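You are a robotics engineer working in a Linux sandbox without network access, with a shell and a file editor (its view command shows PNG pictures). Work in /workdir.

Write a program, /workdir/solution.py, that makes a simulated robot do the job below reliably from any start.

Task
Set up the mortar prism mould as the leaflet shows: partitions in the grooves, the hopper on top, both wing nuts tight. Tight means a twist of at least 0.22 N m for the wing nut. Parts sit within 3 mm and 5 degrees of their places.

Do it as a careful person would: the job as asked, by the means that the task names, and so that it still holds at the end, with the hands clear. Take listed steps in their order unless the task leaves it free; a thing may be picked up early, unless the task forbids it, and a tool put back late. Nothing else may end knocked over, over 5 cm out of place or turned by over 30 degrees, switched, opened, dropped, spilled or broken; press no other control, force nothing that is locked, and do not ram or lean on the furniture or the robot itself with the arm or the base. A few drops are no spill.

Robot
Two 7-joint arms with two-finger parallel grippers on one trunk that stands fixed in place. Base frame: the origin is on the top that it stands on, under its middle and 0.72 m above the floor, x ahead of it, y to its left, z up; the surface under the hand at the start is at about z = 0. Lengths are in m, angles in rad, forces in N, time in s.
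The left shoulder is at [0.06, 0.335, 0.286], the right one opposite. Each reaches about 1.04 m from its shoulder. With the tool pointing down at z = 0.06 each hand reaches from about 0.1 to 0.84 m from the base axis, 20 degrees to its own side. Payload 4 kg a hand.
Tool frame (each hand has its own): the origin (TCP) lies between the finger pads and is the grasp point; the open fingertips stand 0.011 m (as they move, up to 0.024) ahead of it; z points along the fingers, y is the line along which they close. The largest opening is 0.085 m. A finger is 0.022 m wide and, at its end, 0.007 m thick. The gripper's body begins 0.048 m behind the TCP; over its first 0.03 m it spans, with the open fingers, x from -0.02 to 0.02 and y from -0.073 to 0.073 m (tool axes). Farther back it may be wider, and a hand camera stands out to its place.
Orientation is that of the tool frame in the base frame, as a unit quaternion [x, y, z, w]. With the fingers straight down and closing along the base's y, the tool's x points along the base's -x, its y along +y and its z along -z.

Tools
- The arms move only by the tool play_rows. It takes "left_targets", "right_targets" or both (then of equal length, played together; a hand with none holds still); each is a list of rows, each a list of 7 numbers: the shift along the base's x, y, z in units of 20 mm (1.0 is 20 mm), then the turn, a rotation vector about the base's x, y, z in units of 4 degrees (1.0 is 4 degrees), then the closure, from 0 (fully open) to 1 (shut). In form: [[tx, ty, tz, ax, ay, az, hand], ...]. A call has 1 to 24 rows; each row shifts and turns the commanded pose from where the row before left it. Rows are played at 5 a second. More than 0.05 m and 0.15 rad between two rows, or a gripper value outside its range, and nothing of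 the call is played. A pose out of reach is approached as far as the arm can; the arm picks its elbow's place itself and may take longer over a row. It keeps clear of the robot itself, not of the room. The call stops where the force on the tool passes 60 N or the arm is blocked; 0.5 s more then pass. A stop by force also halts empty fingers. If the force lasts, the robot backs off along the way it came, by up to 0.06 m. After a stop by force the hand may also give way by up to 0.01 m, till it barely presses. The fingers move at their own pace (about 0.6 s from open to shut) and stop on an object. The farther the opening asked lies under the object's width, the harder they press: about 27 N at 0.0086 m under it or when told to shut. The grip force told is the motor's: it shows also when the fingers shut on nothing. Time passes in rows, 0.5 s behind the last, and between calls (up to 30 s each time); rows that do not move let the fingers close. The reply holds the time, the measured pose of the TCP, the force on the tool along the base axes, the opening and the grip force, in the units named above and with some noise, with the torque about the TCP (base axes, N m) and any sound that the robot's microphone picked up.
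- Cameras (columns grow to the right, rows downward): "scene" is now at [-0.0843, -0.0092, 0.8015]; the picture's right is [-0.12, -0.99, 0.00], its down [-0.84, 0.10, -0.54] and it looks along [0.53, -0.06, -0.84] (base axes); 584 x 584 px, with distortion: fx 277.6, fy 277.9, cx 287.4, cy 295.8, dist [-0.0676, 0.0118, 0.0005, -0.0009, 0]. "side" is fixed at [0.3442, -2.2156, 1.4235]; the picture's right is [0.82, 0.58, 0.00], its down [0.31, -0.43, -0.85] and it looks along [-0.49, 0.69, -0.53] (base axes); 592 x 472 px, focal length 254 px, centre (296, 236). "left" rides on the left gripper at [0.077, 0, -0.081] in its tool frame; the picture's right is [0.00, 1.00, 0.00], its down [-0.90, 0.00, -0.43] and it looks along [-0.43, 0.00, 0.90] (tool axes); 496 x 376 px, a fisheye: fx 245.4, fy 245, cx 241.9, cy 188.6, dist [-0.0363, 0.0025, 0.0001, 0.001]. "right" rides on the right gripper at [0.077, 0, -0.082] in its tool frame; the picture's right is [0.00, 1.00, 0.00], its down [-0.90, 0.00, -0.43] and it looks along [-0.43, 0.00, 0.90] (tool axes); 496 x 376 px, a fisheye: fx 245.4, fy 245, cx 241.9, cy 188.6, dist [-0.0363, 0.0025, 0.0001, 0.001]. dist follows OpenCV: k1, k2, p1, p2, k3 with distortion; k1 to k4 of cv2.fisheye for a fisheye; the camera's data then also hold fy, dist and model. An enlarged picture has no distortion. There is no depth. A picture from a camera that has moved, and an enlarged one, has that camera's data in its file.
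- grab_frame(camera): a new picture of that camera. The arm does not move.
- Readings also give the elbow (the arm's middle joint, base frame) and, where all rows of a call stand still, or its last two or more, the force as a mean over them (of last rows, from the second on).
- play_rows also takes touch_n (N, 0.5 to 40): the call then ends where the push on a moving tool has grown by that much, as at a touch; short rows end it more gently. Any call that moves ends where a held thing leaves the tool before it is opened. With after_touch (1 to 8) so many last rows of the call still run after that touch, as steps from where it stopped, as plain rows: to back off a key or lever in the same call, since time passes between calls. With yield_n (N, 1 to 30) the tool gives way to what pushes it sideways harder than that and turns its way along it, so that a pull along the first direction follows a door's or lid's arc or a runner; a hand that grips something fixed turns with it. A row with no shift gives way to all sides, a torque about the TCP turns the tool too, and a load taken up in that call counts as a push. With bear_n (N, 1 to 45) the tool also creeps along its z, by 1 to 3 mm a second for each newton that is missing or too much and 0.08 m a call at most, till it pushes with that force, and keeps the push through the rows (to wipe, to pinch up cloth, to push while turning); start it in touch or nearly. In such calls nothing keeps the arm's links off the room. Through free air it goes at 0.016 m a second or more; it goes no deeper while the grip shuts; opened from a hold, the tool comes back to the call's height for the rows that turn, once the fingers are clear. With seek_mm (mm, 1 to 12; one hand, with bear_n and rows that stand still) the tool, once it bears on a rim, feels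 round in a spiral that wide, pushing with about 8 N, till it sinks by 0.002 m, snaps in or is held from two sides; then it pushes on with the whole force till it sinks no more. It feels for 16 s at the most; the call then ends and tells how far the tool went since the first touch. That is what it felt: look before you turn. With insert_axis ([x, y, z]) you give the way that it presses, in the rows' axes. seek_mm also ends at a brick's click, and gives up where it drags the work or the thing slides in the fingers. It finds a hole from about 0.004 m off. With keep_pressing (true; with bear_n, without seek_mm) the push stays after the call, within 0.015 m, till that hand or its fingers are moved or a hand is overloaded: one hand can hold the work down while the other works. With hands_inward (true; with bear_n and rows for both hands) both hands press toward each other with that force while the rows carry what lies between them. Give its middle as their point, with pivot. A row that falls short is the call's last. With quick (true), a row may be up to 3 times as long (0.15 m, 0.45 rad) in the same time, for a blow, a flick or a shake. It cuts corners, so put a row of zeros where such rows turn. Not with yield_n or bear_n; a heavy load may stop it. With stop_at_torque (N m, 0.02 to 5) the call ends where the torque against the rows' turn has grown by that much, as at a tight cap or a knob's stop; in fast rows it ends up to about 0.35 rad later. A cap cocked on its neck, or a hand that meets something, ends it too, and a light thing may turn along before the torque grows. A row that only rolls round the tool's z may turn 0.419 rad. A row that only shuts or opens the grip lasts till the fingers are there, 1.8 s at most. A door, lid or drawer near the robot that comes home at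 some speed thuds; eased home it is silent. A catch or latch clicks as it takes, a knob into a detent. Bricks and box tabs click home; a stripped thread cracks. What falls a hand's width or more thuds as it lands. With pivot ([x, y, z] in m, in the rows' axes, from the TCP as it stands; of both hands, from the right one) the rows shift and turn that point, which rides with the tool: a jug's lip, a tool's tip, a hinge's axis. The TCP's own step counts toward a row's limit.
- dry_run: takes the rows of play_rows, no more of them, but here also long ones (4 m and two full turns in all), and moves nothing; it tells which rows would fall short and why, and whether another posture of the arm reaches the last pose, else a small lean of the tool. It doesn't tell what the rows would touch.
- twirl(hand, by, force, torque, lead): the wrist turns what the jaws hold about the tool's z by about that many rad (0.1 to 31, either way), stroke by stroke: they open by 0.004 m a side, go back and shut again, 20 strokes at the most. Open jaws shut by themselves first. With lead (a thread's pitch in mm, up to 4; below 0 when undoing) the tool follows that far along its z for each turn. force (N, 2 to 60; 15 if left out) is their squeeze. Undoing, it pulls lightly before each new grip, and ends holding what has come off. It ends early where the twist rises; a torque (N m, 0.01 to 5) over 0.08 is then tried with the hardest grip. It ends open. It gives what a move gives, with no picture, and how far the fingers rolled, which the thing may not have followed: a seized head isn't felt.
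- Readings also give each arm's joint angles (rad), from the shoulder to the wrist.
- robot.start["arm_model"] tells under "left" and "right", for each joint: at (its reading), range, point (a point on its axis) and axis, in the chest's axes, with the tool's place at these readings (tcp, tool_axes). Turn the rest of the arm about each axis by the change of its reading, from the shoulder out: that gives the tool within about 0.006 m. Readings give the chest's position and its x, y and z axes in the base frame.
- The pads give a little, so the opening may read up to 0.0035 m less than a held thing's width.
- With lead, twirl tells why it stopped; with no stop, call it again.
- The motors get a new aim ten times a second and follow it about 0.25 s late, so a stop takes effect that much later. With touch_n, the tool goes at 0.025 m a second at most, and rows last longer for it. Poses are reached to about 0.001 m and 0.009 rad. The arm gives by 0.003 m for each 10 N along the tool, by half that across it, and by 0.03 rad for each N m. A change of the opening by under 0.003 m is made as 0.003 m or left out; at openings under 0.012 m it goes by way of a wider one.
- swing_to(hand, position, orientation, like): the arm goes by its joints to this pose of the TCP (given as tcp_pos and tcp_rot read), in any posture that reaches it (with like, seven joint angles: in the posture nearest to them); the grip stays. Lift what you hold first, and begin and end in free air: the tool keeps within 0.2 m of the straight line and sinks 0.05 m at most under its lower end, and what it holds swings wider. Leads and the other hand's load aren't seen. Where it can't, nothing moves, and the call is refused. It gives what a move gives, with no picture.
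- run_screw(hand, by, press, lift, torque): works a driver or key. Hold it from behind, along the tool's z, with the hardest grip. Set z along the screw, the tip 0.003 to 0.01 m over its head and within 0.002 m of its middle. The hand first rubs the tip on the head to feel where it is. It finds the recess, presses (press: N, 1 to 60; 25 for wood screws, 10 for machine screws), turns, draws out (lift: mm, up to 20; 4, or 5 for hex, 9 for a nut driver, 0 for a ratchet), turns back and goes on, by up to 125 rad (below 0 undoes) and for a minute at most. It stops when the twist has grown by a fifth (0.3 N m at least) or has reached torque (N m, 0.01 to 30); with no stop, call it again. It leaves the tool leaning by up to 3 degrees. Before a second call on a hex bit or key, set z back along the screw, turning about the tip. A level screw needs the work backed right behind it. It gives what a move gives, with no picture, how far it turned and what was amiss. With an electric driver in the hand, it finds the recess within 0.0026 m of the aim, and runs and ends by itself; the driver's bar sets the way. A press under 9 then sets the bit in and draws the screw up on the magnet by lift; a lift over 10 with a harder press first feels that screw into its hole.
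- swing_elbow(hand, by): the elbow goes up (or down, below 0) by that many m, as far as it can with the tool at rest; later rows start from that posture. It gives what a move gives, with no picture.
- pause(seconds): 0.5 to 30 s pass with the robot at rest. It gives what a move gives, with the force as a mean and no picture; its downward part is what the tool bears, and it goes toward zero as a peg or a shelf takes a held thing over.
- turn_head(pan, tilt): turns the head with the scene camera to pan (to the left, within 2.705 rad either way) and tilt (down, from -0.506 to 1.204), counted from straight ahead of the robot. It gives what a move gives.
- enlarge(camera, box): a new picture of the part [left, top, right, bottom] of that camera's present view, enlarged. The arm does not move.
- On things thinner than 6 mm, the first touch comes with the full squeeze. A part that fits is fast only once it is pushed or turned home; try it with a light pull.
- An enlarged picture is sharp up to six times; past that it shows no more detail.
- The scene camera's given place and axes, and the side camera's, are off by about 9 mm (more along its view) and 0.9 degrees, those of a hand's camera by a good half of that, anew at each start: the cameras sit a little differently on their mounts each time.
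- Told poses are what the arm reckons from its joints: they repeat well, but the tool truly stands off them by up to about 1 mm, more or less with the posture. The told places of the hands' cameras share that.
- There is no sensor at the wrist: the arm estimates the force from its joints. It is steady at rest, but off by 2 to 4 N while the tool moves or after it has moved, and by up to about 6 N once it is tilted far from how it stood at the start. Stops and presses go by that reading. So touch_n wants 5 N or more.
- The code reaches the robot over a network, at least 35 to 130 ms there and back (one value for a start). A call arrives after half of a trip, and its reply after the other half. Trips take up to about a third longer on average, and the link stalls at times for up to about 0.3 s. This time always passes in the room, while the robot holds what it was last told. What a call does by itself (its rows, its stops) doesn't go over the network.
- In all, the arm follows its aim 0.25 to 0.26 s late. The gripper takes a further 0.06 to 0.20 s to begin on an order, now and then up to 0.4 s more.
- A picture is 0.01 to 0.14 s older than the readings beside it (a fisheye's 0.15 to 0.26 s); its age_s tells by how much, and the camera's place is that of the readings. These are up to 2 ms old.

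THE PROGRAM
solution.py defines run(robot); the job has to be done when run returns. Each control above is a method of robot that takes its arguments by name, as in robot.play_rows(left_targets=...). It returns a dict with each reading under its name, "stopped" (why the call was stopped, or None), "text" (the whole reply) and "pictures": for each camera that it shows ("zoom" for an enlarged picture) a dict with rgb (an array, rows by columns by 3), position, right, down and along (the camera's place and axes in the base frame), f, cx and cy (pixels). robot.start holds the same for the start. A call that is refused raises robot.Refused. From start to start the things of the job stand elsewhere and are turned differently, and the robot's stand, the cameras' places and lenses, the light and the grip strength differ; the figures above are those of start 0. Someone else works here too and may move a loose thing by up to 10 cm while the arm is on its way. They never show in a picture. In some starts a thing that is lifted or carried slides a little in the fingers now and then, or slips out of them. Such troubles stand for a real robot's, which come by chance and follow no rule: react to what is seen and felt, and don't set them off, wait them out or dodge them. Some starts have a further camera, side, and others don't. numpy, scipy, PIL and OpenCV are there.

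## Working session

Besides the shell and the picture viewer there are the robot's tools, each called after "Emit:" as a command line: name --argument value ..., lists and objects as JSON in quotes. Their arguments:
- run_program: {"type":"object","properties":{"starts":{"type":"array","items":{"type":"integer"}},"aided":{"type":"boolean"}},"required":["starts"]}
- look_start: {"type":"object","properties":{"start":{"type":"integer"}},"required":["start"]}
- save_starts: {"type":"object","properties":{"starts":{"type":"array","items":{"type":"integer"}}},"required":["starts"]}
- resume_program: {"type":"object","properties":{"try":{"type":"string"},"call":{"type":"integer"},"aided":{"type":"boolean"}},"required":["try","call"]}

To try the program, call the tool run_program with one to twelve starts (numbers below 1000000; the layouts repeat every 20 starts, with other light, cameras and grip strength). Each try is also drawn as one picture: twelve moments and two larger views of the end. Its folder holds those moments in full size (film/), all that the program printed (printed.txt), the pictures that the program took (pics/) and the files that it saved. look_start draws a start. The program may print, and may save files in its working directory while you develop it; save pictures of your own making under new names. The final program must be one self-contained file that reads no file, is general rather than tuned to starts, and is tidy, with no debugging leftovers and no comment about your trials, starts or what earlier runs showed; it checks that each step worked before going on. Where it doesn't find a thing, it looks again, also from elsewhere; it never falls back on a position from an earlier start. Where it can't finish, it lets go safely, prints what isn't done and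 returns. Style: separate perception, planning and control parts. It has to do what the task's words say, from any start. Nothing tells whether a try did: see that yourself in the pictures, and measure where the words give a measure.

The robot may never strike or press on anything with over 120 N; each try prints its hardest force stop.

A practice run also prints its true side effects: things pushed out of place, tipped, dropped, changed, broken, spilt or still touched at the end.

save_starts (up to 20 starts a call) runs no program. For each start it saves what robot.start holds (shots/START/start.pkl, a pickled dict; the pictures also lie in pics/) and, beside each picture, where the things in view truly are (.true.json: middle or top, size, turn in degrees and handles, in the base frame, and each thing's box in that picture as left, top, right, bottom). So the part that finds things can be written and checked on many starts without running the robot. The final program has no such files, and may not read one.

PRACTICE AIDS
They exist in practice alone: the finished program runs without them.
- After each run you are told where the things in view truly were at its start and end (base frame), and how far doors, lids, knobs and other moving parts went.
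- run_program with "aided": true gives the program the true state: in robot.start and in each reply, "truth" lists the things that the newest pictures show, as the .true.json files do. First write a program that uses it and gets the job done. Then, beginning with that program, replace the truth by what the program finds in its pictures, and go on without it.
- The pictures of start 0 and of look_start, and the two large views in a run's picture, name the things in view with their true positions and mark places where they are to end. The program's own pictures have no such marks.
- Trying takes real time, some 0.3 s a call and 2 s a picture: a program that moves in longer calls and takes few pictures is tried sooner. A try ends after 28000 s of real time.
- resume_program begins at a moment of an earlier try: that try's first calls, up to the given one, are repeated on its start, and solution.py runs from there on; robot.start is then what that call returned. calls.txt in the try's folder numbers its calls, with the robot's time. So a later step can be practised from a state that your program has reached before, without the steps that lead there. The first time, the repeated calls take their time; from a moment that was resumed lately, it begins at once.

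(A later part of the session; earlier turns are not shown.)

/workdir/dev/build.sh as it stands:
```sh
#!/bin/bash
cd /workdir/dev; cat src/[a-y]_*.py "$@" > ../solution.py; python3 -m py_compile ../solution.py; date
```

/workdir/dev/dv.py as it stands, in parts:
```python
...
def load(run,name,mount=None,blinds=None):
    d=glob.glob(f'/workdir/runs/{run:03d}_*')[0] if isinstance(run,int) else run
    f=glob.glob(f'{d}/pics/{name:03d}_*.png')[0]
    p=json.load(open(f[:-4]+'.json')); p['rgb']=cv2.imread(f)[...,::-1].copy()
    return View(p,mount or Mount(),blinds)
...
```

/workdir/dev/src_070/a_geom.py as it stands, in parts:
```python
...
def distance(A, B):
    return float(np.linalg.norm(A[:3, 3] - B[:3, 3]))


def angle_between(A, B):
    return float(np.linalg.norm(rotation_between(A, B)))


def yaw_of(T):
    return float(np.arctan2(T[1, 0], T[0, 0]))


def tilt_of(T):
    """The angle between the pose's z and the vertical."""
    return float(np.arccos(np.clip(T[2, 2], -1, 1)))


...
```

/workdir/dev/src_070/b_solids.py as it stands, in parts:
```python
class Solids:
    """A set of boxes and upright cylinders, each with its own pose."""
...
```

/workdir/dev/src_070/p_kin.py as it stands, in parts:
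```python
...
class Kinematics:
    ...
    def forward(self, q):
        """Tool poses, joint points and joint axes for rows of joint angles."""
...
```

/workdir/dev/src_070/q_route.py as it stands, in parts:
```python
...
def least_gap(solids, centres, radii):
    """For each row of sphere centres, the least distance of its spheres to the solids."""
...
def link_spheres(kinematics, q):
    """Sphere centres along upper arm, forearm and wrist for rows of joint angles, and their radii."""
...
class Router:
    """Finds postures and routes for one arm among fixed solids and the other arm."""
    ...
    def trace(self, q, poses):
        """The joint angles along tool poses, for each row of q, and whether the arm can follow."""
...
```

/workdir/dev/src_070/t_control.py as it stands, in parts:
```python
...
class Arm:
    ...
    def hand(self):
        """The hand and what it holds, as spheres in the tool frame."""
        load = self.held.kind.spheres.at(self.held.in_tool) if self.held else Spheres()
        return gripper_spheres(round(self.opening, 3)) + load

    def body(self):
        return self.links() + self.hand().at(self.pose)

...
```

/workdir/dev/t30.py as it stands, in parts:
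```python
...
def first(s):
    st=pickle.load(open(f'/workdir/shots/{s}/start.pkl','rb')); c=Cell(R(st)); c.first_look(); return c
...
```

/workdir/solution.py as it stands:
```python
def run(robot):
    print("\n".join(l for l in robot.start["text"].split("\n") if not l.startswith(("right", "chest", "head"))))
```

```bash
cd /workdir/dev; cat src/p_kin.py; cat src/r_scene.py
```

```text
# ======================================================================
# Planning: the arms' kinematics, clearances and routes
# ======================================================================


class Kinematics:
    """One 7-joint arm, from the robot's own account of its joints."""

    def __init__(self, model, chest):
        self.at = np.array(model["at"])
        self.limits = np.array(model["range"])
        self.points = apply(chest, model["point"])
        self.axes = unit(np.array(model["axis"]) @ chest[:3, :3].T)
        tool = Rotation.from_matrix(np.array(model["tool_axes"]).T).as_matrix()
        self.tool = chest @ pose(model["tcp"], tool)
        upright, points, axes = (a[0] for a in self.forward(np.zeros((1, 7))))
        self.signs = np.sign(axes[:, 1] + axes[:, 2])
        self.shoulder = np.array([points[0, 0], points[0, 1], points[1, 2]])
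        self.upper = points[3, 2] - points[1, 2]
        self.fore = points[5, 2] - points[3, 2]
        self.hand = upright[2, 3] - points[5, 2]
        self.upright = upright[:3, :3]

    def forward(self, q):
        """Tool poses, joint points and joint axes for rows of joint angles."""
        n = len(q)
        R, t = np.tile(np.eye(3), (n, 1, 1)), np.zeros((n, 3))
        points, axes = np.empty((n, 7, 3)), np.empty((n, 7, 3))
        for j in range(7):
            points[:, j] = R @ self.points[j] + t
            axes[:, j] = R @ self.axes[j]
            K = np.cross(np.eye(3), self.axes[j])
            angle = (q[:, j] - self.at[j])[:, None, None]
            R = R @ (np.eye(3) + np.sin(angle) * K + (1 - np.cos(angle)) * (K @ K))
            t = points[:, j] - R @ self.points[j]
        T = np.tile(np.eye(4), (n, 1, 1))
        T[:, :3, :3] = R @ self.tool[:3, :3]
        T[:, :3, 3] = R @ self.tool[:3, 3] + t
        return T, points, axes

    def settle(self, q, T, steps=4):
        """The least change of the joints q that brings the tool to T, and the error left."""
        q = np.array(q, float)
        for step in range(steps + 1):
            now, points, axes = self.forward(q)
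            spin = Rotation.from_matrix(T[..., :3, :3] @ now[:, :3, :3].transpose(0, 2, 1))
            error = np.hstack([T[..., :3, 3] - now[:, :3, 3], spin.as_rotvec()])
            if step == steps:
                return q, np.linalg.norm(error, axis=1)
            J = np.concatenate([np.cross(axes, now[:, None, :3, 3] - points), axes], axis=2)
            gram = J.transpose(0, 2, 1) @ J + 1e-4 * np.eye(6)
            q += (J @ np.linalg.solve(gram, error[..., None]))[..., 0]

    def margin(self, q):
        """How far the joints are from their nearest limit."""
        return np.minimum(q - self.limits[:, 0], self.limits[:, 1] - q).min(axis=-1)

    def postures(self, T, swivels):
        """Joint angles that reach T with the elbow swung that far from its highest place."""
        to_wrist = T[:3, 3] - self.hand * T[:3, 2] - self.shoulder
        reach = np.linalg.norm(to_wrist)
        bend = (reach ** 2 - self.upper ** 2 - self.fore ** 2) / (2 * self.upper * self.fore)
        if abs(bend) > 0.985:
            return np.empty((0, 7))
        way = to_wrist / reach
        up = unit(Z - way[2] * way)
        along = (reach ** 2 + self.upper ** 2 - self.fore ** 2) / (2 * reach)
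        out = np.cos(swivels)[:, None] * up + np.sin(swivels)[:, None] * np.cross(way, up)
        elbow = along * way + np.sqrt(self.upper ** 2 - along ** 2) * out
        upper, fore = unit(elbow), unit(to_wrist - elbow)
        hinge = unit(np.cross(upper, fore))
        first = np.stack([np.cross(hinge, upper), hinge, upper], axis=2)
        second = np.stack([np.cross(hinge, fore), hinge, fore], axis=2)
        last = second.transpose(0, 2, 1) @ T[:3, :3] @ self.upright.T

        def angles(R, side):
            return np.stack([np.arctan2(side * R[:, 1, 2], side * R[:, 0, 2]),
                             side * np.arccos(np.clip(R[:, 2, 2], -1, 1)),
                             np.arctan2(side * R[:, 2, 1], -side * R[:, 2, 0])], axis=1)

        elbows = np.full((len(swivels), 1), np.arccos(bend))
        q = np.vstack([np.hstack([angles(first, side), elbows, angles(last, 1)]) for side in (1, -1)]) * self.signs
        q = q[self.margin(q) > 0]
        if not len(q):
            return q
        q, error = self.settle(q, T, 3)
        return q[(error < 0.001) & (self.margin(q) > 0)]


# ======================================================================
# Planning: the scene, the leaflet's steps, and ways to hold each part
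# ======================================================================

BENCH = box(-1, 2, -2, 2, -1, 0)
HALF_TURN = turn(Z, np.pi)
TIPPING_TILT = 33 * DEG


class Slot:
    """A part's place in the base plate's frame. From `depth` above it the part can touch the mould."""

    def __init__(self, kind, seat, depth):
        self.kind, self.seat, self.depth = kind, seat, depth
        self.thing, self.tight = None, False

    @property
    def done(self):
        return bool(self.thing) and (self.tight or self.kind is not NUT)

    @property
    def gap(self):
        """How far a nut on its stud is above its sleeve."""
        return self.thing.pose[2, 3] - SLEEVE_TOP


def leaflet_steps():
    plates, rim = BASE_TOP + PLATE_HEIGHT / 2, BASE_TOP + PLATE_HEIGHT
    ears = rim + EAR_THICKNESS
    return [[Slot(END_PLATE, turn(Z, yaw) @ shift(0, -PIN_Y, plates), PIN_TOP - BASE_TOP) for yaw in (0, np.pi)],
            [Slot(PARTITION, flat_pose(x, 0, plates, np.pi / 2), PLATE_HEIGHT) for x in GROOVES],
            [Slot(HOPPER, flat_pose(0, 0, rim, np.pi / 2), STUD_TOP - rim)],
            [Slot(SLEEVE, shift(0, y, ears + SLEEVE_HEIGHT / 2), STUD_TOP - ears) for y in (-STUD_Y, STUD_Y)],
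            [Slot(NUT, shift(0, y, STUD_TOP - 4 * MM), 4 * MM) for y in (-STUD_Y, STUD_Y)]]


class Scene:
    """What is known of the room, the base plate, the loose parts and those set in their slots."""

    def __init__(self):
        self.walls, self.room, self.base, self.things = {}, Solids(), None, []
        self.steps, self.failures, self.mishaps = leaflet_steps(), [], []
        self.spots, self.elbow_room = np.empty((0, 3)), np.empty(0)

    @property
    def slots(self):
        return [slot for step in self.steps for slot in step]

    def map_room(self, bench, margin):
        """Take the walls and leaflets from a map of the bench. A wall that it does not show stays where it was seen."""
        self.walls.update(bench.walls())
        walls = union(self.walls.values())
        self.room = (walls + bench.leaflets(walls)).grown(margin)

    def vacant(self, kind):
        return [slot for slot in self.slots if slot.kind is kind and not slot.thing]

    def open_slots(self):
        """The unfinished slots of the leaflet's first unfinished step."""
        return next(filter(None, ([slot for slot in step if not slot.done] for step in self.steps)), [])

    def progress(self):
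        return sum(bool(slot.thing) + slot.done for slot in self.slots)

    def assembled(self):
        return [self.base] + [slot.thing for slot in self.slots if slot.thing]

    def wanted(self):
        return {kind: len(self.vacant(kind)) for kind in PARTS}

    def fixed(self):
        return self.room + union(thing.solids for thing in self.assembled())

    def obstacles(self, without=None):
        return self.fixed() + union(thing.solids for thing in self.things if thing is not without)

    def mould(self):
        """All that is assembled, as one shape in the base plate's frame."""
        back = inverse(self.base.frame)
        return Group([(thing.kind.shape, back @ thing.pose) for thing in self.assembled()])

    def seat(self, slot):
        """Where the slot's part has to go. Partitions follow the end plates, which have play on their pins."""
        seat = self.base.frame @ slot.seat
        if slot.kind is PARTITION:
            ends = []
            for plate in (other.thing for other in self.steps[0]):
                grooves = apply(plate.pose, [(x, 0, 0) for x in GROOVES])
                ends.append(grooves[np.linalg.norm(grooves - seat[:3, 3], axis=1).argmin()])
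            way = ends[1] - ends[0]
            seat = flat_pose(*np.mean(ends, axis=0)[:2], seat[2, 3], np.arctan2(way[1], way[0]))
        return seat

    def way_round(self, start, end):
        """Places to pass between two others, so that a small part is not carried over the mould's open cells."""
        cells = box(-0.1, 0.1, -0.105, 0.105, -1, 1).at(self.base.frame)
        corners = apply(self.base.frame, lattice([-0.125, 0.125], [-0.135, 0.135], [0]))
        ways = [np.array([start, *via, end]) * (1, 1, 0)
                for count in range(3) for via in itertools.permutations(corners, count)]
        ways = [way for way in ways if not any(cells.hide(b[None], a)[0] for a, b in zip(way, way[1:]))]
        return min(ways, key=lambda way: np.linalg.norm(np.diff(way, axis=0), axis=1).sum(), default=[])[1:-1]

    def bare_round(self, points):
        """How far the bare bench top reaches round the points, at the least."""
        nearest = np.linalg.norm(self.spots[:, None, :2] - points[::1 + len(points) // 40, :2], axis=2).argmin(axis=0)
        return self.elbow_room[nearest].min()

    def bareness(self, place):
        """How far the bare bench top reaches round the spots near a place, on average."""
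        return self.elbow_room[np.linalg.norm(self.spots[:, :2] - place[:2], axis=1) < 0.06].mean()

    def replace(self, thing, other=None):
        self.things = [t for t in self.things if t is not thing] + [other] * bool(other)

    def note(self, thing):
        """Take up a loose thing, in place of any other that was thought to be where it is."""
        self.things = [other for other in self.things if overlap(other, thing.solids.grown(2 * MM)) < 0.2] + [thing]

    def supposing(self, thing, other):
        """This scene with one loose thing put in another's stead."""
        scene = copy.copy(self)
        scene.replace(thing, other)
        return scene

    def when_due(self, kind):
        """This scene as it will be when the turn of that kind of part has come."""
        scene = copy.copy(self)
        scene.steps = [[copy.copy(slot) for slot in step] for step in self.steps]
        for slot in itertools.takewhile(lambda slot: slot.kind is not kind, scene.slots):
            slot.thing = slot.thing or standing(slot.kind, scene.seat(slot))
            scene.things = [thing for thing in scene.things if thing.kind is not slot.kind]
        return scene


def standing(kind, part, score=1.0):
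    """The thing for an upright part at that pose."""
    rest = kind.rests[0]
    frame = part @ inverse(rest.lay)
    return Thing(kind, rest, frame, score, frame[2, 3] - rest.height)


def symmetries(kind, flips=False):
    """The turns that leave a part looking the same; with `flips`, also those that stand it on its head."""
    count = {END_PLATE: 1, SLEEVE: 12}.get(kind, 2)
    turns = [turn(Z, 2 * np.pi * i / count) for i in range(count)]
    return turns + [S @ turn(Y, np.pi) for S in turns if flips and kind not in (HOPPER, NUT)]


class Grip:
    """A way to hold a part. `contact` is the middle of the pads' touch, with the tool's axes, in the part's frame.

    The pads cover the length `bite` of the part, and `width` of it lies between them. Where the hand cannot
    set the part down upright, `tipped` stands it on its rim, so near upright that it rights itself when let go.
    """

    def __init__(self, contact, bite, width, cost=0.0, rolls=(0,)):
        self.contact, self.bite, self.width, self.cost, self.rolls = contact, bite, width, cost, rolls
        self.tool, self.tipped = self.rolled(0), None

    @property
    def across(self):
        """Whether the jaws close along the part's z, as on the edges of a plate."""
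        return bool(abs(self.contact[2, 1]) > 0.7)

    def rolled(self, roll):
        """The tool's pose; with a roll about the part's x, the closing jaws tip the part to suit them."""
        centre = pose(self.contact[:3, 3])
        tip = shift(0, 0, self.bite / 2 - tip_ahead(self.width))
        return centre @ turn(X, roll) @ inverse(centre) @ self.contact @ tip


def from_above(x, top, bite, width, pitch, cost, rolls=(0,)):
    contact = shift(x, 0, top - bite / 2 * np.cos(pitch)) @ DOWN @ turn(Y, pitch)
    return Grip(contact, bite, width, cost + abs(pitch) / (30 * DEG), rolls)


def grips_for(kind):
    """The grips in which a part can be set into the mould."""
    pitches = np.array([0, -12, 12, -25, 25, -35, 35]) * DEG
    if kind is HOPPER:
        return [from_above(x, HOPPER_HEIGHT, 0.018, 0.056, pitch, 120 * abs(x))
                for x in (0, -0.015, 0.015, -0.03, 0.03) for pitch in pitches[:5]]
    if kind is SLEEVE:
        return [from_above(0, SLEEVE_HEIGHT / 2, bite, 2 * SLEEVE_RADIUS, pitch, 200 * (0.016 - bite))
                for bite in (0.016, 0.010) for pitch in (*pitches, -50 * DEG, 50 * DEG)]
    if kind is NUT:
        return [from_above(0, HUB_HEIGHT, 0.010, 2 * HUB_RADIUS, 0, 0)]
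    rolls = np.array([0, -10, 10, -18, 18, -26, 26, -34, 34, -42, 42]) * DEG
    aside, dear = (0.012, 120) if kind is PARTITION else (0.019, 300)
    grips = [from_above(x, PLATE_HEIGHT / 2, bite, THICKNESS[kind], pitch, dear * abs(x) + 120 * (0.02 - bite), rolls)
             for x in (0, -aside, aside) for bite in (0.020, 0.014) for pitch in pitches]
    turned = [Grip(HALF_TURN @ grip.contact, grip.bite, grip.width, grip.cost, rolls) for grip in grips]
    return grips + turned * (kind is END_PLATE)


def edge_grips(kind):
    """Grips for a plate that lies on a face: across its whole width, with the tool rolled against it if need be."""
    half_thick, half_wide, grips = THICKNESS[kind] / 2, PLATE_HEIGHT / 2, []
    places = 0.016, -0.016, 0, 0.03, -0.03
    pitches, rolls = np.array([0, -12, 12]) * DEG, np.array([0, -3, 3, -6, 6, -15, 15, -28, 28]) * DEG
    bites, faces = (2 * half_thick - 1.5 * MM, 6 * MM, 4 * MM), (np.eye(4), HALF_TURN)[:1 + (kind is END_PLATE)]
    for x, pitch, roll, bite, face in itertools.product(places, pitches, rolls, bites, faces):
        sine, cosine = abs(np.sin(roll)), np.cos(roll)
        contact = (face @ turn(X, -np.pi / 2) @ shift(x) @ DOWN @ turn(X, roll) @ turn(Y, pitch)
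                   @ shift(0, 0, half_wide * sine - half_thick * cosine + bite / 2))
        cost = 60 * abs(abs(x) - 0.016) + 4 * abs(pitch) + 6 * abs(roll) + 500 * (2 * half_thick - bite)
        grips.append(Grip(contact, bite, 2 * (half_wide * cosine + half_thick * sine), cost))
    return grips


def end_grips(kind):
    """Deep grips near the ends of a standing plate, where a pull has leverage."""
    return [from_above(x, PLATE_HEIGHT / 2, 0.024, THICKNESS[kind], pitch * DEG, 60 * (0.072 - abs(x)))
            for x in (0.072, -0.072, 0.055, -0.055, 0.04, -0.04) for pitch in (0, -12, 12, -25, 25, -35, 35)]


def taking_grips(kind):
    """Grips on the faces of a plate that the other hand holds out, off its middle to make room for both."""
    return [from_above(x, PLATE_HEIGHT / 2, 0.018, THICKNESS[kind], pitch * DEG, 120 * abs(x))
            for x in np.arange(-0.04, 0.041, 0.0025) for pitch in (0, -12, 12)]


def tipping_grips(kind):
    """Grips for a small part on its side: on the rims of its end faces or, for a sleeve, across its barrel."""
    length, radius = (HUB_HEIGHT, HUB_RADIUS) if kind is NUT else (SLEEVE_HEIGHT, SLEEVE_RADIUS)
    middle = HUB_HEIGHT / 2 if kind is NUT else 0
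    axis, grips = shift(0, 0, middle) @ turn(X, np.pi / 2), []
    bite, rolls = 4 * MM, np.array([0, -8, 8, -16, 16])[:3 if kind is NUT else 5] * DEG
    for pitch in (0, -10, 10, -25, 25):
        off_the_wing = 4 * MM * np.sign(pitch) * (kind is NUT)
        contact = axis @ turn(Y, pitch * DEG) @ shift(off_the_wing, 0, bite / 2 - radius)
        grips += [Grip(contact @ side, bite, length, abs(pitch) / 20 + (kind is SLEEVE), rolls)
                  for side in (np.eye(4), HALF_TURN)]
    for lean in (12, 0, 22) * (kind is SLEEVE):
        contact = shift(0, 0, 0.003) @ turn(Y, (90 - lean) * DEG) @ DOWN @ shift(0, 0, -0.001)
        grips += [Grip(contact @ side, 0.010, 2 * radius, abs(lean - 12) / 30, rolls)
                  for side in (np.eye(4), HALF_TURN)]
    for grip in grips:
        out = -grip.tool[:3, 2]
        level = unit(out * (1, 1, 0))
        rim = pose((middle - length / 2) * Z - radius * level)
        grip.tipped = rim @ turn(np.cross(level, Z), TIPPING_TILT - np.arcsin(out[2])) @ inverse(rim)
    return grips


class Pinch(Grip):
    """A grip in which a small part is only fetched out of a tight place, and laid down as it lay."""


@functools.cache
def pinches(kind):
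    """Pinches from all sides: on a sleeve's barrel or end faces; on a nut's hub, both its wing tips or one wing."""
    if kind is SLEEVE:
        sites = [(shift(0, 0, z), 2 * SLEEVE_RADIUS, 0) for z in (0, 0.008)]
        sites += [(shift(0.007) @ ON_SIDE, SLEEVE_HEIGHT, 0)]
    else:
        sites = [(shift(0, 0, HUB_HEIGHT / 2) @ turn(Z, yaw), 2 * HUB_RADIUS, 0) for yaw in (0, -0.5, 0.5)]
        sites += [(shift(0, 0, 0.019) @ turn(Z, np.pi / 2), NUT_SPAN, 0.5),
                  (shift(0.0172, 0, 0.0175), WING_THICKNESS, 0.5),
                  (shift(0, 0.006, HUB_HEIGHT / 2) @ ON_SIDE, HUB_HEIGHT, 0)]
    grips = [Pinch(site @ turn(Y, angle * DEG) @ side @ shift(aside), bite, width,
                   cost + 100 * (abs(aside) + 0.01 - bite))
             for (site, width, cost), angle, side, aside, bite in itertools.product(
                 sites, range(0, 360, 15), (np.eye(4), HALF_TURN), (0, -0.007, 0.007), (0.01, 0.005))]
    return [grip for grip in grips
            if body_gap(kind.shape.solids, gripper_spheres(grip.width + 3 * MM), [grip.tool])[0] > -0.2 * MM]
```

```bash
cd /workdir/dev; echo "LIMIT=380" > lim380.py; ./build.sh hooks.py lim380.py
```

```text
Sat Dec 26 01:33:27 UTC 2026
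```

Emit:
run_program --starts '[413]'

```text
start 413: the program ran to its end; ended at 382 s after 236 calls; force stops 0; side effects: pm wall3 is still touched; picture: runs/074_start413/film.png
truly, at the start (base frame, m): partition plate middle [0.338, 0.318, 0.025], turned 0.0 degrees; partition plate middle [0.418, 0.357, 0.02], turned 171.0 degrees; partition plate middle [0.338, 0.23, 0.025], turned 0.0 degrees; partition plate middle [0.338, 0.186, 0.025], turned 0.0 degrees; grooved end plate middle [0.481, 0.206, 0.02], turned -166.0 degrees; grooved end plate middle [0.338, 0.098, 0.025], turned -90.0 degrees; filling hopper middle [0.426, -0.358, 0.014], turned -3.0 degrees; clamp sleeve middle [0.487, -0.169, 0.013], turned 112.0 degrees; clamp sleeve middle [0.458, -0.243, 0.013], turned 45.0 degrees; wing nut middle [0.459, -0.049, 0.009], turned -174.0 degrees; wing nut middle [0.457, -0.103, 0.009], turned -84.0 degrees; leaflet middle [0.642, -0.01, 0.133], turned -88.0 degrees; steel roller middle [0.451, -0.555, 0.021], turned -90.0 degrees
truly, at the end (base frame, m): partition plate middle [0.258, -0.094, 0.032], turned -90.0 degrees; partition plate middle [0.418, 0.357, 0.02], turned 171.0 degrees; partition plate middle [0.308, -0.093, 0.032], turned -90.0 degrees; partition plate middle [0.357, -0.094, 0.118], turned -90.0 degrees; grooved end plate middle [0.333, -0.006, 0.032], turned 90.0 degrees; grooved end plate middle [0.333, -0.179, 0.032], turned -90.0 degrees; filling hopper middle [0.426, -0.358, 0.014], turned -3.0 degrees; clamp sleeve middle [0.487, -0.169, 0.013], turned 112.0 degrees; clamp sleeve middle [0.458, -0.243, 0.013], turned 45.0 degrees; wing nut middle [0.459, -0.049, 0.009], turned -174.0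 degrees; wing nut middle [0.457, -0.103, 0.009], turned -84.0 degrees; steel roller middle [0.295, -0.555, 0.021], turned -90.0 degrees; steel roller middle [0.295, -0.617, 0.021], turned -90.0 degrees; steel roller middle [0.451, -0.555, 0.021], turned -90.0 degrees; leaflet middle [0.642, -0.01, 0.133], turned -88.0 degrees; steel roller middle [0.451, -0.617, 0.021], turned -90.0 degrees
```

```bash
cd /workdir/dev; cp final_070.py ../solution.py; cut -c1-200 ../runs/074_start413/log.txt; cat ../runs/074_start413/printed.txt
```

```text
   4 p0 8s   ease [-0.1 -0.  -0.3  2.  -0.   1.2  0.2]
   5 p0 14s   swing left [0.343  0.2936 0.279 ] [ 1.7  0.3  1.9  2.  -0.3  1.3  0.6]
  25 p6 35s cal [333.2 -91.6  -0.   -0.    0.   -0.9] 0.85 [ 0.5  1.  -1.4  0.3  0.3  0.1]
  44 p12 66s   swing left [ 0.333  -0.0914  0.2797] [ 1.3  0.5  0.5  1.3 -0.3  1.4  2.4]
  51 p14 108s   swing left [ 0.333  -0.0918  0.1999] [ 1.3  0.6  0.5  1.5 -0.3  1.2 -2.3]
  58 p16 114s cal [331.9 -93.   -0.   -0.    0.    0.1] 0.87 [-3.6 -0.8 -3.6 -0.1 -0.4 -0. ]
  68 p20 122s   ease [ 0.5 -0.1  0.4  2.   0.   1.2 -0.1]
  69 p20 127s   swing left [0.3323 0.3065 0.2791] [ 1.7  0.3  2.   2.  -0.3  1.3  0.4]
  69 p20 127s   mould [ 0.2 -0.3 -0.2  0.  -0.  -0. ] 
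  69 p20 127s   misfit end plate [ 1.7005  1.2075 -0.0183] 0.3
  69 p20 127s   seated? end plate 0.1 397
  69 p20 127s   mould [ 0.2 -0.3 -0.2  0.  -0.   0. ] 
  69 p20 127s   misfit end plate [-0.7736  1.342   0.5948] 0.4
  69 p20 127s   seated? end plate 0.09 428
  69 p20 127s survey end plate upright (0.3371 0.0957 0.0262) 1 s0.74; end plate upright (0.4810 0.2059 0.0199) -76 s0.67; partition upright (0.3374 0.3191 0.0205) 0 s0.78; partition upright (0.3374 0
  69 p20 127s ----
  78 p22 156s  see end plate upright (0.3375 0.0983 0.0247) -1 s0.90 was [ 0.4  2.6 -1.4  0.8  0.3 -1.5]
  78 p22 156s PLAN right slot pitch-35 roll1 bite20 open30 c2.8
  83 p22 164s   grasp w=0.0140 41.3
  90 p23 172s   held [ 0.6  0.5  0.8 -0.4  0.1 -0.5] 0.88 230
  93 p24 174s   held [ 0.  -0.1  0.5 -0.  -0.  -0.1] 0.86 230
  93 p24 174s   mould [ 1.  -0.6 -0.3 -0.1 -0.1  0. ] 
  95 p24 177s   lowered [-0.   0.1  0.9  0.2  0.1  0. ] [ 1.9 -0.1 -5.9]
 100 p25 181s   mould [ 1.6 -0.6 -0.  -0.2 -0.1 -0. ] 
 100 p25 181s   misfit end plate [-0.5026 -0.4463 -0.4264] 0.4
 100 p25 181s   seated? end plate 0.99 252
 100 p25 181s ----
 113 p27 200s  see end plate upright (0.4802 0.2048 0.0192) -76 s0.91 was [ 0.8 -1.  -0.7  0.9  0.2  0.2]
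 113 p27 200s PLAN left slot pitch-35 roll-0 bite20 open30 c3.1
 118 p27 208s   grasp w=0.0140 41.3
 122 p27 218s   swing left [0.4825 0.1976 0.1501] [ 1.   0.9  0.8  1.4 -0.1  1.4 -2.1]
 123 p27 219s   swing left [0.4823 0.1974 0.1498] [ 0.8  0.8  0.4  1.4  0.2  1.4 -2.3]
 124 p27 222s   swing left [ 0.3226 -0.0063  0.1502] [ 1.3  0.4  0.   2.1  1.   0.7 -2.2]
 125 p27 224s   swing left [ 0.3229 -0.0059  0.1497] [ 1.1  0.5 -0.3  2.1  1.1  0.8 -2.3]
 129 p28 227s   held [ 0.2  0.4  1.3 -0.3 -0.   0.1] 0.97 193
 132 p29 229s   held [ 0.3 -0.1 -0.1 -0.2  0.1 -0.1] 0.97 191
 132 p29 229s   mould [-0.5 -0.2 -0.  -0.1  0.   0.1] 
 134 p29 232s   lowered [-0.2 -0.2  0.  -0.2  0.1 -0.2] [ 0.5  0.7 -6. ]
 139 p30 236s   mould [-0.4 -0.1 -0.2 -0.  -0.   0. ] 
 139 p30 236s   misfit end plate [ 0.5667 -0.2092 -0.4008] 0.4
 139 p30 236s   seated? end plate 0.99 277
 139 p30 236s ----
 141 p30 242s   ! play_rows the left upper arm leant on something, up to 20 N
 141 p30 242s    replan [-0.442  0.253 -0.859  2.276  0.438  0.703 -0.733]
 142 p30 243s   ! play_rows the left upper arm leant on something, up to 21 N
 143 p30 246s   swing left [0.3369 0.3121 0.1999] [ 0.1  0.1 -0.1  2.2  0.1  0.9 -0.2]
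 150 p32 252s  see partition upright (0.3363 0.3171 0.0234) 0 s0.75 was [-1.2 -1.7  3.  -3.6  0.1  0. ]
 150 p32 252s PLAN left slot pitch0 roll-1 bite20 open26 c1.5
 155 p32 261s   grasp w=0.0100 41.8
 163 p34 270s   held [ 1.8 -0.6  1.9  0.4  0.  -0. ] 0.9 281
 167 p36 272s   held [ 0.1 -0.2  0.3 -0.   0.   0.1] 0.82 279
 167 p36 272s   mould [ 0.4  0.   0.2 -0.1  0.   0.1] 
 169 p36 280s    nosed [-2.1 -0.1 -1.  -0.  -3.  -0.1] [ 0.5  1.  -4.6] [-0.42, 0.17, 0.18]
 172 p36 291s    felt [-0.  -0.1 -8.3 -0.1 -0.   0.1] [-1.9  0.7 -5. ] [-0.36, -0.12, 0.14]
 173 p36 294s   lowered [-0.3  0.2  0.3 -0.1  0.1  0.1] [-0.1  0.7 -4.3]
 174 p36 294s    pushed [ 0.7  0.3  0.1  0.1 -0.   0.2] [-0.4  2.2  5.5]
 179 p37 299s   mould [-0.   0.2  0.2 -0.1  0.1  0.3] 
 179 p37 299s   misfit partition [-0.0324 -0.6784 -0.1542] 0.7
 179 p37 299s   seated? partition 0.97 222
 179 p37 299s   beside [0.2 0.3]
 179 p37 299s ----
 188 p39 309s  see partition upright (0.3369 0.2291 0.0224) 0 s0.83 was [-0.4  3.5  1.3  5.8 -0.  -0.1]
 188 p39 309s PLAN left slot pitch0 roll-0 bite20 open26 c1.6
 193 p39 316s   grasp w=0.0100 42.0
 201 p41 325s   held [ 1.8 -0.8  5.3  0.4  0.   0.1] 0.85 280
 205 p43 328s   held [-0.7 -0.1  0.3  0.   0.  -0. ] 0.82 277
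 205 p43 328s   mould [ 0.1  0.1  0.4 -0.1  0.1  0.1] 
 207 p43 335s    nosed [-2.4 -0.2 -1.   0.3 -3.5 -0.2] [ 0.8  0.2 -4.7] [-0.45, 0.18, 0.17]
 210 p43 346s    felt [-0.3  0.3 -8.   0.   0.1  0. ] [ 0.2  1.2 -4.7] [-0.32, -0.04, 0.15]
 212 p43 350s   lowered [0.7 0.  2.9 0.  0.1 0. ] [ 0.6  0.7 -4.2]
 213 p43 351s    pushed [ 0.3  0.1  2.8  0.  -0.   0. ] [ 0.4  1.1 -3.3]
 218 p44 355s   mould [-0.2 -0.2  0.1 -0.2 -0.   0.2] 
 218 p44 355s   misfit partition [-0.1582 -0.7806  2.5757] 0.5
 218 p44 355s   seated? partition 1.0 215
 218 p44 355s   beside [0.2 0.6]
 218 p44 355s ----
 227 p46 366s  see partition upright (0.3362 0.1849 0.0234) 0 s0.77 was [-1.2  1.1  4.  -1.   0.2  0.5]
 227 p46 366s PLAN left slot pitch0 roll0 bite20 open26 c1.7
 232 p46 375s   grasp w=0.0100 41.8
 237 p46 382s Traceback (most recent call last):
  File "solution.py", line 3500, in run
    _run(robot); say('END')
    ~~~~^^^^^^^
  File "solution.py", line 3406, in run
    job.work()
    ~~~~~~~~^^
  File "solution.py", line 3378, in work
    self.advance()
    ~~~~~~~~~~~~^^
  File "solution.py", line 3370, in advance
    return self.move([thing for thing in self.scene.things if thing.kind is kind], self.onward)
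           ~~~~~~~~~^^^^^^^^^^^^^^^^^^^^^^^^^^^^^^^^^^^^^^^^^^^^^^^^^^^^^^^^^^^^^^^^^^^^^^^^^^^
  File "solution.py", line 3493, in move
    def move(self,*a): checkpoint(self.fitter); say('----'); _move(self,*a)
                                                             ~~~~~^^^^^^^^^
  File "solution.py", line 3311, in move
    self.fitter.perform(plan)
    ~~~~~~~~~~~~~~~~~~~^^^^^^
  File "solution.py", line 3262, in perform
    self.insert(arm, plan.slot, plan.place.tool @ inverse(plan.grip.tool))
    ~~~~~~~~~~~^^^^^^^^^^^^^^^^^^^^^^^^^^^^^^^^^^^^^^^^^^^^^^^^^^^^^^^^^^^
  File "solution.py", line 3149, in insert
    seat = self.lower_into(arm, slot, goal, offset)
  File "solution.py", line 3439, in g
    r=f(*a,**k); after(r,*a); return r
  File "solution.py", line 3087, in lower_into
    arm.move(arm.tool_for(lifted(goal, slot.depth + height)))
    ~~~~~~~~^^^^^^^^^^^^^^^^^^^^^^^^^^^^^^^^^^^^^^^^^^^^^^^^^
  File "solution.py", line 2556, in move
    return self.play(straight(self.pose, goal, step=step), **options)
           ~~~~~~~~~^^^^^^^^^^^^^^^^^^^^^^^^^^^^^^^^^^^^^^^^^^^^^^^^^
  File "solution.py", line 2539, in play
    stopped = self.order("play_rows", **{f"{self.side}_targets": self.rows_to(part)}, **options)
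  File "solution.py", line 2526, in order
    stopped = self.link.call(name, **arguments)["stopped"]
              ~~~~~~~~~~~~~~^^^^^^^^^^^^^^^^^^^
  File "solution.py", line 3425, in call
    if NOW['t']>LIMIT: raise RuntimeError('time')
                       ^^^^^^^^^^^^^^^^^^^^^^^^^^
RuntimeError: time
```

```bash
cd /workdir/dev; export OMP_NUM_THREADS=1; cat t30.py; ./build.sh hooks.py; cp ../solution.py /tmp/dbg.py; cp final_070.py ../solution.py; ls ../runs/074_start413 | head -80; grep -l "leant" ../runs/*/log.txt | wc -l; grep -h "leant\|blocked" ../runs/0[5-7]*/log.txt | cut -c1-160 | head -60
```

```text
from dv import *
import sys
class R:
    class Refused(Exception): pass
    def __init__(s,st): s.start=st
def first(s):
    st=pickle.load(open(f'/workdir/shots/{s}/start.pkl','rb')); c=Cell(R(st)); c.first_look(); return c
def wallstr(c): return {k:(round(yaw_of(w.poses[0])/DEG,1),round(w.poses[0][:3,3]@w.poses[0][:3,0]-.5,3)) for k,w in c.scene.walls.items()}
if __name__=='__main__':
    for s in map(int,sys.argv[1:]):
        c=first(s); print(s,c.scene.base.place.round(3),round(c.scene.base.score,2),wallstr(c))
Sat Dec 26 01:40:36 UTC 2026
calls.txt
film
film.png
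log.txt
pics
printed.txt
solution.py
state0069.pkl
state0100.pkl
state0139.pkl
state0179.pkl
state0218.pkl
survey020.pkl
trails.pkl
v020_seated0.pkl
v020_seated1.pkl
v022_see.pkl
v023_held.pkl
v024_held.pkl
v025_seated0.pkl
v027_see.pkl
v028_held.pkl
v029_held.pkl
v030_seated1.pkl
v032_see.pkl
v034_held.pkl
v036_held.pkl
v037_seated2.pkl
v039_see.pkl
v041_held.pkl
v043_held.pkl
v044_seated3.pkl
v046_see.pkl
9
 352 p60 805s   ! play_rows the left forearm leant on something, up to 20 N
 353 p60 806s   ! play_rows the left forearm leant on something, up to 20 N
 355 p61 808s   ! play_rows the left forearm leant on something, up to 20 N
 248 p69 451s   ! play_rows the left upper arm leant on something, up to 70 N hardest press of base, trunk or arm so far: 69 N stops so far: 1 stopped in row 6 
 248 p69 451s SETBACK Setback('the left arm was stopped: stopped in row 6 (left hand): the arm was blocked (upper arm on something outside); the commanded pose 
 413 p116 793s   ! play_rows the left upper arm leant on something, up to 27 N hardest press of base, trunk or arm so far: 69 N stops so far: 2 stopped in row 5
 413 p116 793s SETBACK Setback('the left arm was stopped: stopped in row 5 (left hand): the arm was blocked (upper arm on something outside); the commanded pose
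 414 p116 800s   ! swing_to the left upper arm leant on something, up to 11 N hardest press of base, trunk or arm so far: 69 N stops so far: 2
 212 p60 504s   ! play_rows the left upper arm leant on something, up to 59 N hardest press of base, trunk or arm so far: 55 N stops so far: 1 stopped in row 6 
 212 p60 504s SETBACK Setback('the left arm was stopped: stopped in row 6 (left hand): the arm was blocked (upper arm on something outside); the commanded pose 
 240 p68 578s   ! play_rows the left upper arm leant on something, up to 53 N hardest press of base, trunk or arm so far: 55 N stops so far: 2 stopped in row 6 
 240 p68 578s SETBACK Setback('the left arm was stopped: stopped in row 6 (left hand): the arm was blocked (upper arm on something outside); the commanded pose 
 268 p76 658s   ! play_rows the left upper arm leant on something, up to 49 N hardest press of base, trunk or arm so far: 55 N stops so far: 3 stopped in row 4 
 268 p76 658s SETBACK Setback('the left arm was stopped: stopped in row 4 (left hand): the arm was blocked (upper arm on something outside); the commanded pose 
 300 p84 724s   ! play_rows the left upper arm leant on something, up to 59 N hardest press of base, trunk or arm so far: 56 N stops so far: 4 stopped in row 4 
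 300 p84 724s SETBACK Setback('the left arm was stopped: stopped in row 4 (left hand): the arm was blocked (upper arm on something outside); the commanded pose 
  99 p25 174s   ! play_rows the left forearm leant on something, up to 19 N stopped in row 1 (left hand): the arm was blocked; the commanded pose is now the mea
 794 p136 1375s   ! play_rows the left forearm leant on something, up to 21 N
 795 p136 1376s   ! play_rows the left forearm leant on something, up to 19 N
 796 p136 1377s   ! play_rows the left forearm leant on something, up to 21 N
 797 p136 1377s   ! play_rows the left forearm leant on something, up to 18 N
 798 p136 1378s   ! play_rows the left forearm leant on something, up to 17 N
 799 p136 1380s   ! play_rows the left forearm leant on something, up to 15 N stopped in row 5 (left hand): the torque grew by the amount asked; the commanded p
1124 p190 1802s   ! play_rows stopped in row 12 (right hand): the arm was blocked (hand on something outside); the commanded pose is now the measured one
 312 p50 1090s   ! play_rows the left upper arm leant on something, up to 51 N stopped in row 12 (left hand): the arm was blocked (upper arm on something outsid
 315 p51 1094s   ! play_rows the left upper arm leant on something, up to 39 N stopped in row 1 (left hand): the arm was blocked (upper arm on something outside
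 316 p51 1095s   ! play_rows the left upper arm leant on something, up to 9 N
 318 p52 1097s   ! play_rows the left upper arm leant on something, up to 39 N stopped in row 1 (left hand): the arm was blocked (upper arm on something outside
 319 p52 1098s   ! play_rows the left upper arm leant on something, up to 16 N
 321 p53 1102s   ! play_rows the left upper arm leant on something, up to 11 N
 534 p90 817s   ! play_rows the right wrist leant on something, up to 49 N stopped in row 2 (right hand): the force on the tool passed its limit at 60 N (the re
 536 p91 818s   ! play_rows the right wrist leant on something, up to 28 N
 537 p91 820s   ! play_rows the right wrist leant on something, up to 33 N stopped in row 2 (right hand): the arm was blocked; the commanded pose is now the mea
 537 p91 820s SETBACK Setback('the right arm was stopped: stopped in row 2 (right hand): the arm was blocked; the commanded pose is now the measured one')
 141 p30 242s   ! play_rows the left upper arm leant on something, up to 20 N
 142 p30 243s   ! play_rows the left upper arm leant on something, up to 21 N
```

```bash
cd /workdir/dev; export OMP_NUM_THREADS=1; cat dv.py; cat > u1.py <<'E'
from t30 import *
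import glob
run=sys.argv[1]
c=first(0)
def trails(run):
    f=open(f'../runs/{run}/trails.pkl','rb'); out=[]
    while True:
        try: out.append(pickle.load(f))
        except EOFError: return out
tr=trails(run)
d=pickle.load(open(f'../runs/{run}/state0139.pkl','rb'))
room=Solids(**d['room'])
print([ (p[:3,3].round(3),h.round(3),round(yaw_of(p)/DEG)) for p,h in zip(room.poses,room.halves)])
arm=c.left; K=arm.kinematics
R_=Router(K,BENCH+room,c.right.body(),arm.hand())
L=[t for t in tr if t[0]=='left']
for i,(s,q,T,P) in enumerate(L):
    if abs(q[0]-1.1)<.3 and abs(q[6]+2.3)<.3 and len(P)==9 or abs(q[0]+.442)<.01:
        print(i,q.round(2),T[:3,3].round(3),yaw_of(T)/DEG)
        trail,able=R_.trace(q[None],list(P)); trail=trail[0]
        el=K.forward(trail)[1][:,3]
        cs,r,_=link_spheres(K,trail)
        g=least_gap(room,cs,r)
        for p,a,e,gg in zip(P,trail,el,g): print('   ',p[:3,3].round(3),round(yaw_of(p)/DEG),round(tilt_of(p@DOWN)/DEG),a.round(2),e.round(3),round(gg,3))
        qn=L[i+1][1]; print('  next',qn.round(2),K.forward(qn[None])[1][0,3].round(3),least_gap(room,*link_spheres(K,qn[None])[:2]))
print(K.limits)
E
python3 u1.py 074_start413
```

```text
import glob,pickle,json,time
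exec(''.join(open(f).read() for f in sorted(glob.glob('/workdir/dev/src/[a-y]_*.py'))))
from util import start,truth,save,grid
np.set_printoptions(precision=4,suppress=True,linewidth=170)
def ortho(v,T,x0,x1,y0,y1,z=0,res=0.0005,gridstep=None):
    xs=np.arange(x0,x1,res); ys=np.arange(y1,y0,-res)
    P=np.stack(np.broadcast_arrays(xs[None,:],ys[:,None],z),-1)
    im=sample(v.rgb,v.project(apply(T,P))).copy()
    if gridstep:
        for x in np.arange(np.ceil(x0/gridstep),x1/gridstep)*gridstep:
            for y in np.arange(np.ceil(y0/gridstep),y1/gridstep)*gridstep:
                cv2.circle(im,(round((x-x0)/res),round((y1-y)/res)),1 if abs(x)>1e-6 and abs(y)>1e-6 else 2,(0,255,255),-1)
    return im
def draw(v,items,k=1,others=None):
    im=cv2.resize(v.rgb,None,fx=k,fy=k,interpolation=cv2.INTER_CUBIC)
    for sh,T in items:
        p=apply(T,sh.edges(apply(inverse(T),v.eye))[:,:3])
        s=v.sees(p,sh.solids.grown(-0.3*MM).at(T)+(others or Solids()))
        for u in (v.project(p[s])+0.5)*k-0.5: cv2.circle(im,tuple(np.round(u*16).astype(int)),8,(0,255,255),-1,cv2.LINE_AA,4)
    return im
def six(T): return np.r_[T[:3,3]*1000,Rotation.from_matrix(T[:3,:3]).as_rotvec()/DEG].round(2)
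def load(run,name,mount=None,blinds=None):
    d=glob.glob(f'/workdir/runs/{run:03d}_*')[0] if isinstance(run,int) else run
    f=glob.glob(f'{d}/pics/{name:03d}_*.png')[0]
    p=json.load(open(f[:-4]+'.json')); p['rgb']=cv2.imread(f)[...,::-1].copy()
    return View(p,mount or Mount(),blinds)
def unslim(d,mounts={}):
    v=View.__new__(View); v.rgb=d['rgb']; v.height,v.width=v.rgb.shape[:2]; v.told=d['told']
    v.mount=mounts.setdefault((d['mount'],d['error'].tobytes()),Mount()); v.mount.error=d['error']; v.mount.bench_colour=d.get('tint',v.mount.bench_colour)
    v.blinds=Solids(*d['blinds']); v.arms=Spheres(*d['arms']); v.f=d['f']; v.centre=d['centre']; v.model=d['model']; v.dist=d['dist']
    v.smooth=cv2.GaussianBlur(v.rgb.astype(np.float32),(0,0),0.7); v.tone=np.log(v.smooth+25); return v
def survey(s):
    d=pickle.load(open(sorted(glob.glob(f'/workdir/runs/*_start{s}/survey.pkl'))[-1],'rb'))
    d['views']=[unslim(v) for v in d['views']]; return d
[(array([1.247, 0.   , 0.95 ]), array([0.505, 2.005, 1.055]), 0), (array([0.008, 0.95 , 0.95 ]), array([0.505, 2.005, 1.055]), 90), (array([ 0.616, -0.778,  0.133]), array([0.02 , 0.135, 0.155]), 178), (array([ 0.696, -0.781,  0.14 ]), array([0.055, 0.135, 0.145]), 178), (array([ 0.617, -0.012,  0.133]), array([0.02 , 0.22 , 0.155]), -178), (array([ 0.697, -0.009,  0.14 ]), array([0.055, 0.22 , 0.145]), -178)]
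10 [ 1.31  0.59  0.51  1.5  -0.3   1.13 -2.31] [ 0.334 -0.091  0.19 ] 90.16208098070415
    [ 0.333 -0.091  0.19 ] 83 0 [ 1.29  0.58  0.48  1.5  -0.28  1.13 -2.21] [0.13  0.107 0.636] 0.05
    [ 0.333 -0.091  0.19 ] 76 0 [ 1.27  0.58  0.45  1.5  -0.27  1.12 -2.1 ] [0.134 0.11  0.637] 0.05
    [ 0.333 -0.091  0.19 ] 69 0 [ 1.25  0.57  0.42  1.5  -0.25  1.12 -1.99] [0.137 0.113 0.638] 0.05
    [ 0.333 -0.091  0.19 ] 62 0 [ 1.24  0.57  0.39  1.5  -0.23  1.12 -1.89] [0.141 0.115 0.639] 0.05
    [ 0.333 -0.091  0.19 ] 55 0 [ 1.22  0.57  0.36  1.5  -0.21  1.11 -1.78] [0.144 0.118 0.639] 0.05
    [ 0.333 -0.091  0.19 ] 49 0 [ 1.2   0.57  0.33  1.5  -0.19  1.11 -1.68] [0.148 0.121 0.64 ] 0.05
    [ 0.333 -0.091  0.19 ] 42 0 [ 1.18  0.56  0.3   1.5  -0.18  1.11 -1.57] [0.151 0.123 0.641] 0.05
    [ 0.333 -0.091  0.19 ] 35 0 [ 1.16  0.56  0.27  1.49 -0.16  1.11 -1.47] [0.155 0.126 0.641] 0.05
    [ 0.333 -0.091  0.19 ] 28 0 [ 1.14  0.56  0.24  1.49 -0.14  1.1  -1.36] [0.158 0.128 0.642] 0.05
  next [ 1.14  0.56  0.23  1.48 -0.13  1.12 -1.37] [0.16  0.127 0.641] [0.05]
34 [ 1.13  0.53 -0.26  2.16  1.25  0.76 -2.43] [ 0.323 -0.006  0.119] 0.8377110900804744
    [ 0.323 -0.006  0.134] 1 35 [ 1.12  0.49 -0.27  2.15  1.2   0.79 -2.36] [0.152 0.156 0.658] 0.05
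    [ 0.323 -0.006  0.15 ] 1 35 [ 1.1   0.45 -0.29  2.13  1.15  0.81 -2.29] [0.148 0.17  0.665] 0.05
    [0.325 0.034 0.15 ] 1 31 [ 0.98  0.38 -0.3   2.2   1.08  0.72 -2.16] [0.15  0.205 0.678] 0.05
    [0.327 0.074 0.15 ] 0 26 [ 0.85  0.31 -0.32  2.26  0.98  0.64 -1.98] [0.148 0.24  0.687] 0.05
    [0.328 0.113 0.15 ] 0 22 [ 0.68  0.25 -0.34  2.3   0.84  0.58 -1.73] [0.142 0.271 0.694] 0.05
    [0.33  0.153 0.15 ] 0 18 [ 0.49  0.2  -0.37  2.33  0.67  0.55 -1.42] [0.135 0.296 0.699] 0.05
    [0.332 0.193 0.15 ] 0 14 [ 0.3   0.17 -0.39  2.33  0.49  0.55 -1.09] [0.129 0.315 0.701] 0.05
    [0.334 0.232 0.15 ] 0 9 [ 0.12  0.17 -0.4   2.32  0.35  0.59 -0.79] [0.127 0.328 0.701] 0.044
    [0.336 0.272 0.15 ] 0 6 [-0.03  0.18 -0.38  2.29  0.26  0.65 -0.55] [0.132 0.338 0.7  ] 0.033
  next [-0.44  0.25 -0.86  2.28  0.44  0.7  -0.73] [0.148 0.38  0.694] [-0.0085]
35 [-0.44  0.25 -0.86  2.28  0.44  0.7  -0.73] [0.335 0.272 0.151] -0.1323097167139006
    [0.335 0.272 0.175] 0 6 [-0.52  0.19 -0.92  2.23  0.34  0.78 -0.62] [0.12  0.374 0.7  ] -0.002
    [0.335 0.272 0.2  ] 0 6 [-0.6   0.12 -0.96  2.18  0.24  0.86 -0.51] [0.093 0.363 0.704] 0.009
  next [ 0.07  0.09 -0.09  2.16  0.11  0.91 -0.22] [0.096 0.333 0.705] [0.0389]
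[[-3.0543  3.0543]
 [-2.1991  2.1991]
 [-3.0543  3.0543]
 [ 0.0349  2.5307]
 [-3.0543  3.0543]
 [-2.042   2.042 ]
 [-3.0543  3.0543]]
```

```bash
cd /workdir/dev; export OMP_NUM_THREADS=1; nproc; cat > u2.py <<'E'
from t30 import *
import glob
c=first(0)
def trails(p):
    f=open(p,'rb'); out=[]
    while True:
        try: out.append(pickle.load(f))
        except Exception: return out
data=[]
for p in sorted(glob.glob('../runs/*/trails.pkl')):
    tr=trails(p)
    for side in ('left','right'):
        K=getattr(c,side).kinematics
        L=[t for t in tr if t[0]==side]
        for a,b in zip(L,L[1:]):
            if len(a[3])<2: continue
            if distance(a[3][-1],b[2])>0.004 or angle_between(a[3][-1],b[2])>0.03: continue
            if distance(a[2],b[2])<0.03 and angle_between(a[2],b[2])<0.3: continue
            data.append((p,side,a[1],a[2],a[3],b[1]))
print(len(data)); pickle.dump(data,open('/tmp/pairs.pkl','wb'))
E
time python3 u2.py; cat probe_elbow.py | head -30; ls ../runs/*/trails.pkl | wc -l
```

```text
1
28023

def run(robot):
    np.set_printoptions(precision=3,suppress=True,linewidth=200)
    link=Link(robot); arm=Arm(link,'left'); other=Arm(link,'right'); arm.other,other.other=other,arm
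    other.move(moved(other.pose,(0,-0.3,0)))
    def show(t): print(t,np.array(arm.reading('elbow')),arm.joints.round(2),(arm.pose[:3,3]*1e3).round(1),round(yaw_of(arm.pose@inverse(DOWN))/DEG),link.readings['time_s'],link.readings.get('stopped'))
    def elbow(by):
        try:
            r=link.call('swing_elbow',hand='left',by=by); show('elbow %.2f'%by); print('   ',[l for l in r['text'].split('\n') if not l.startswith(('left','right','chest','head','time'))])
        except Refused as e: print(e)
    tool=downward(0.282,0.035,0.12,46*DEG)
    arm.move(lifted(tool,0.1)); show('there')
    arm.swing(lifted(tool,0.1),np.array([1.39,0.48,0.64,2.06,-0.43,0.73,-1.28])); arm.move(lifted(tool,0.05)); show('there')
    for i in range(2):
        arm.roll(STROKE,0.13); show('fwd')
        arm.roll(-STROKE,0.32); show('back')
    elbow(0.2); elbow(0.05)
    arm.move(lifted(tool,0.05)); show('there')
    for i in range(2):
        arm.roll(STROKE,0.13); show('fwd'); elbow(0.2)
        arm.roll(-STROKE,0.32); show('back'); elbow(0.2)
    for i in range(3):
        arm.roll(STROKE,0.13); show('fwd')
        q=arm.joints; q[6]-=STROKE
        try: arm.swing(lifted(tool,0.05),q); show('swung')
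        except Refused as e: print(e); arm.roll(-STROKE,0.32); show('back')
    elbow(-0.1); elbow(0.03); elbow(0.3)
def say(*a): pass
136
real	0m6.131s
user	0m4.885s
sys	0m0.230s
```

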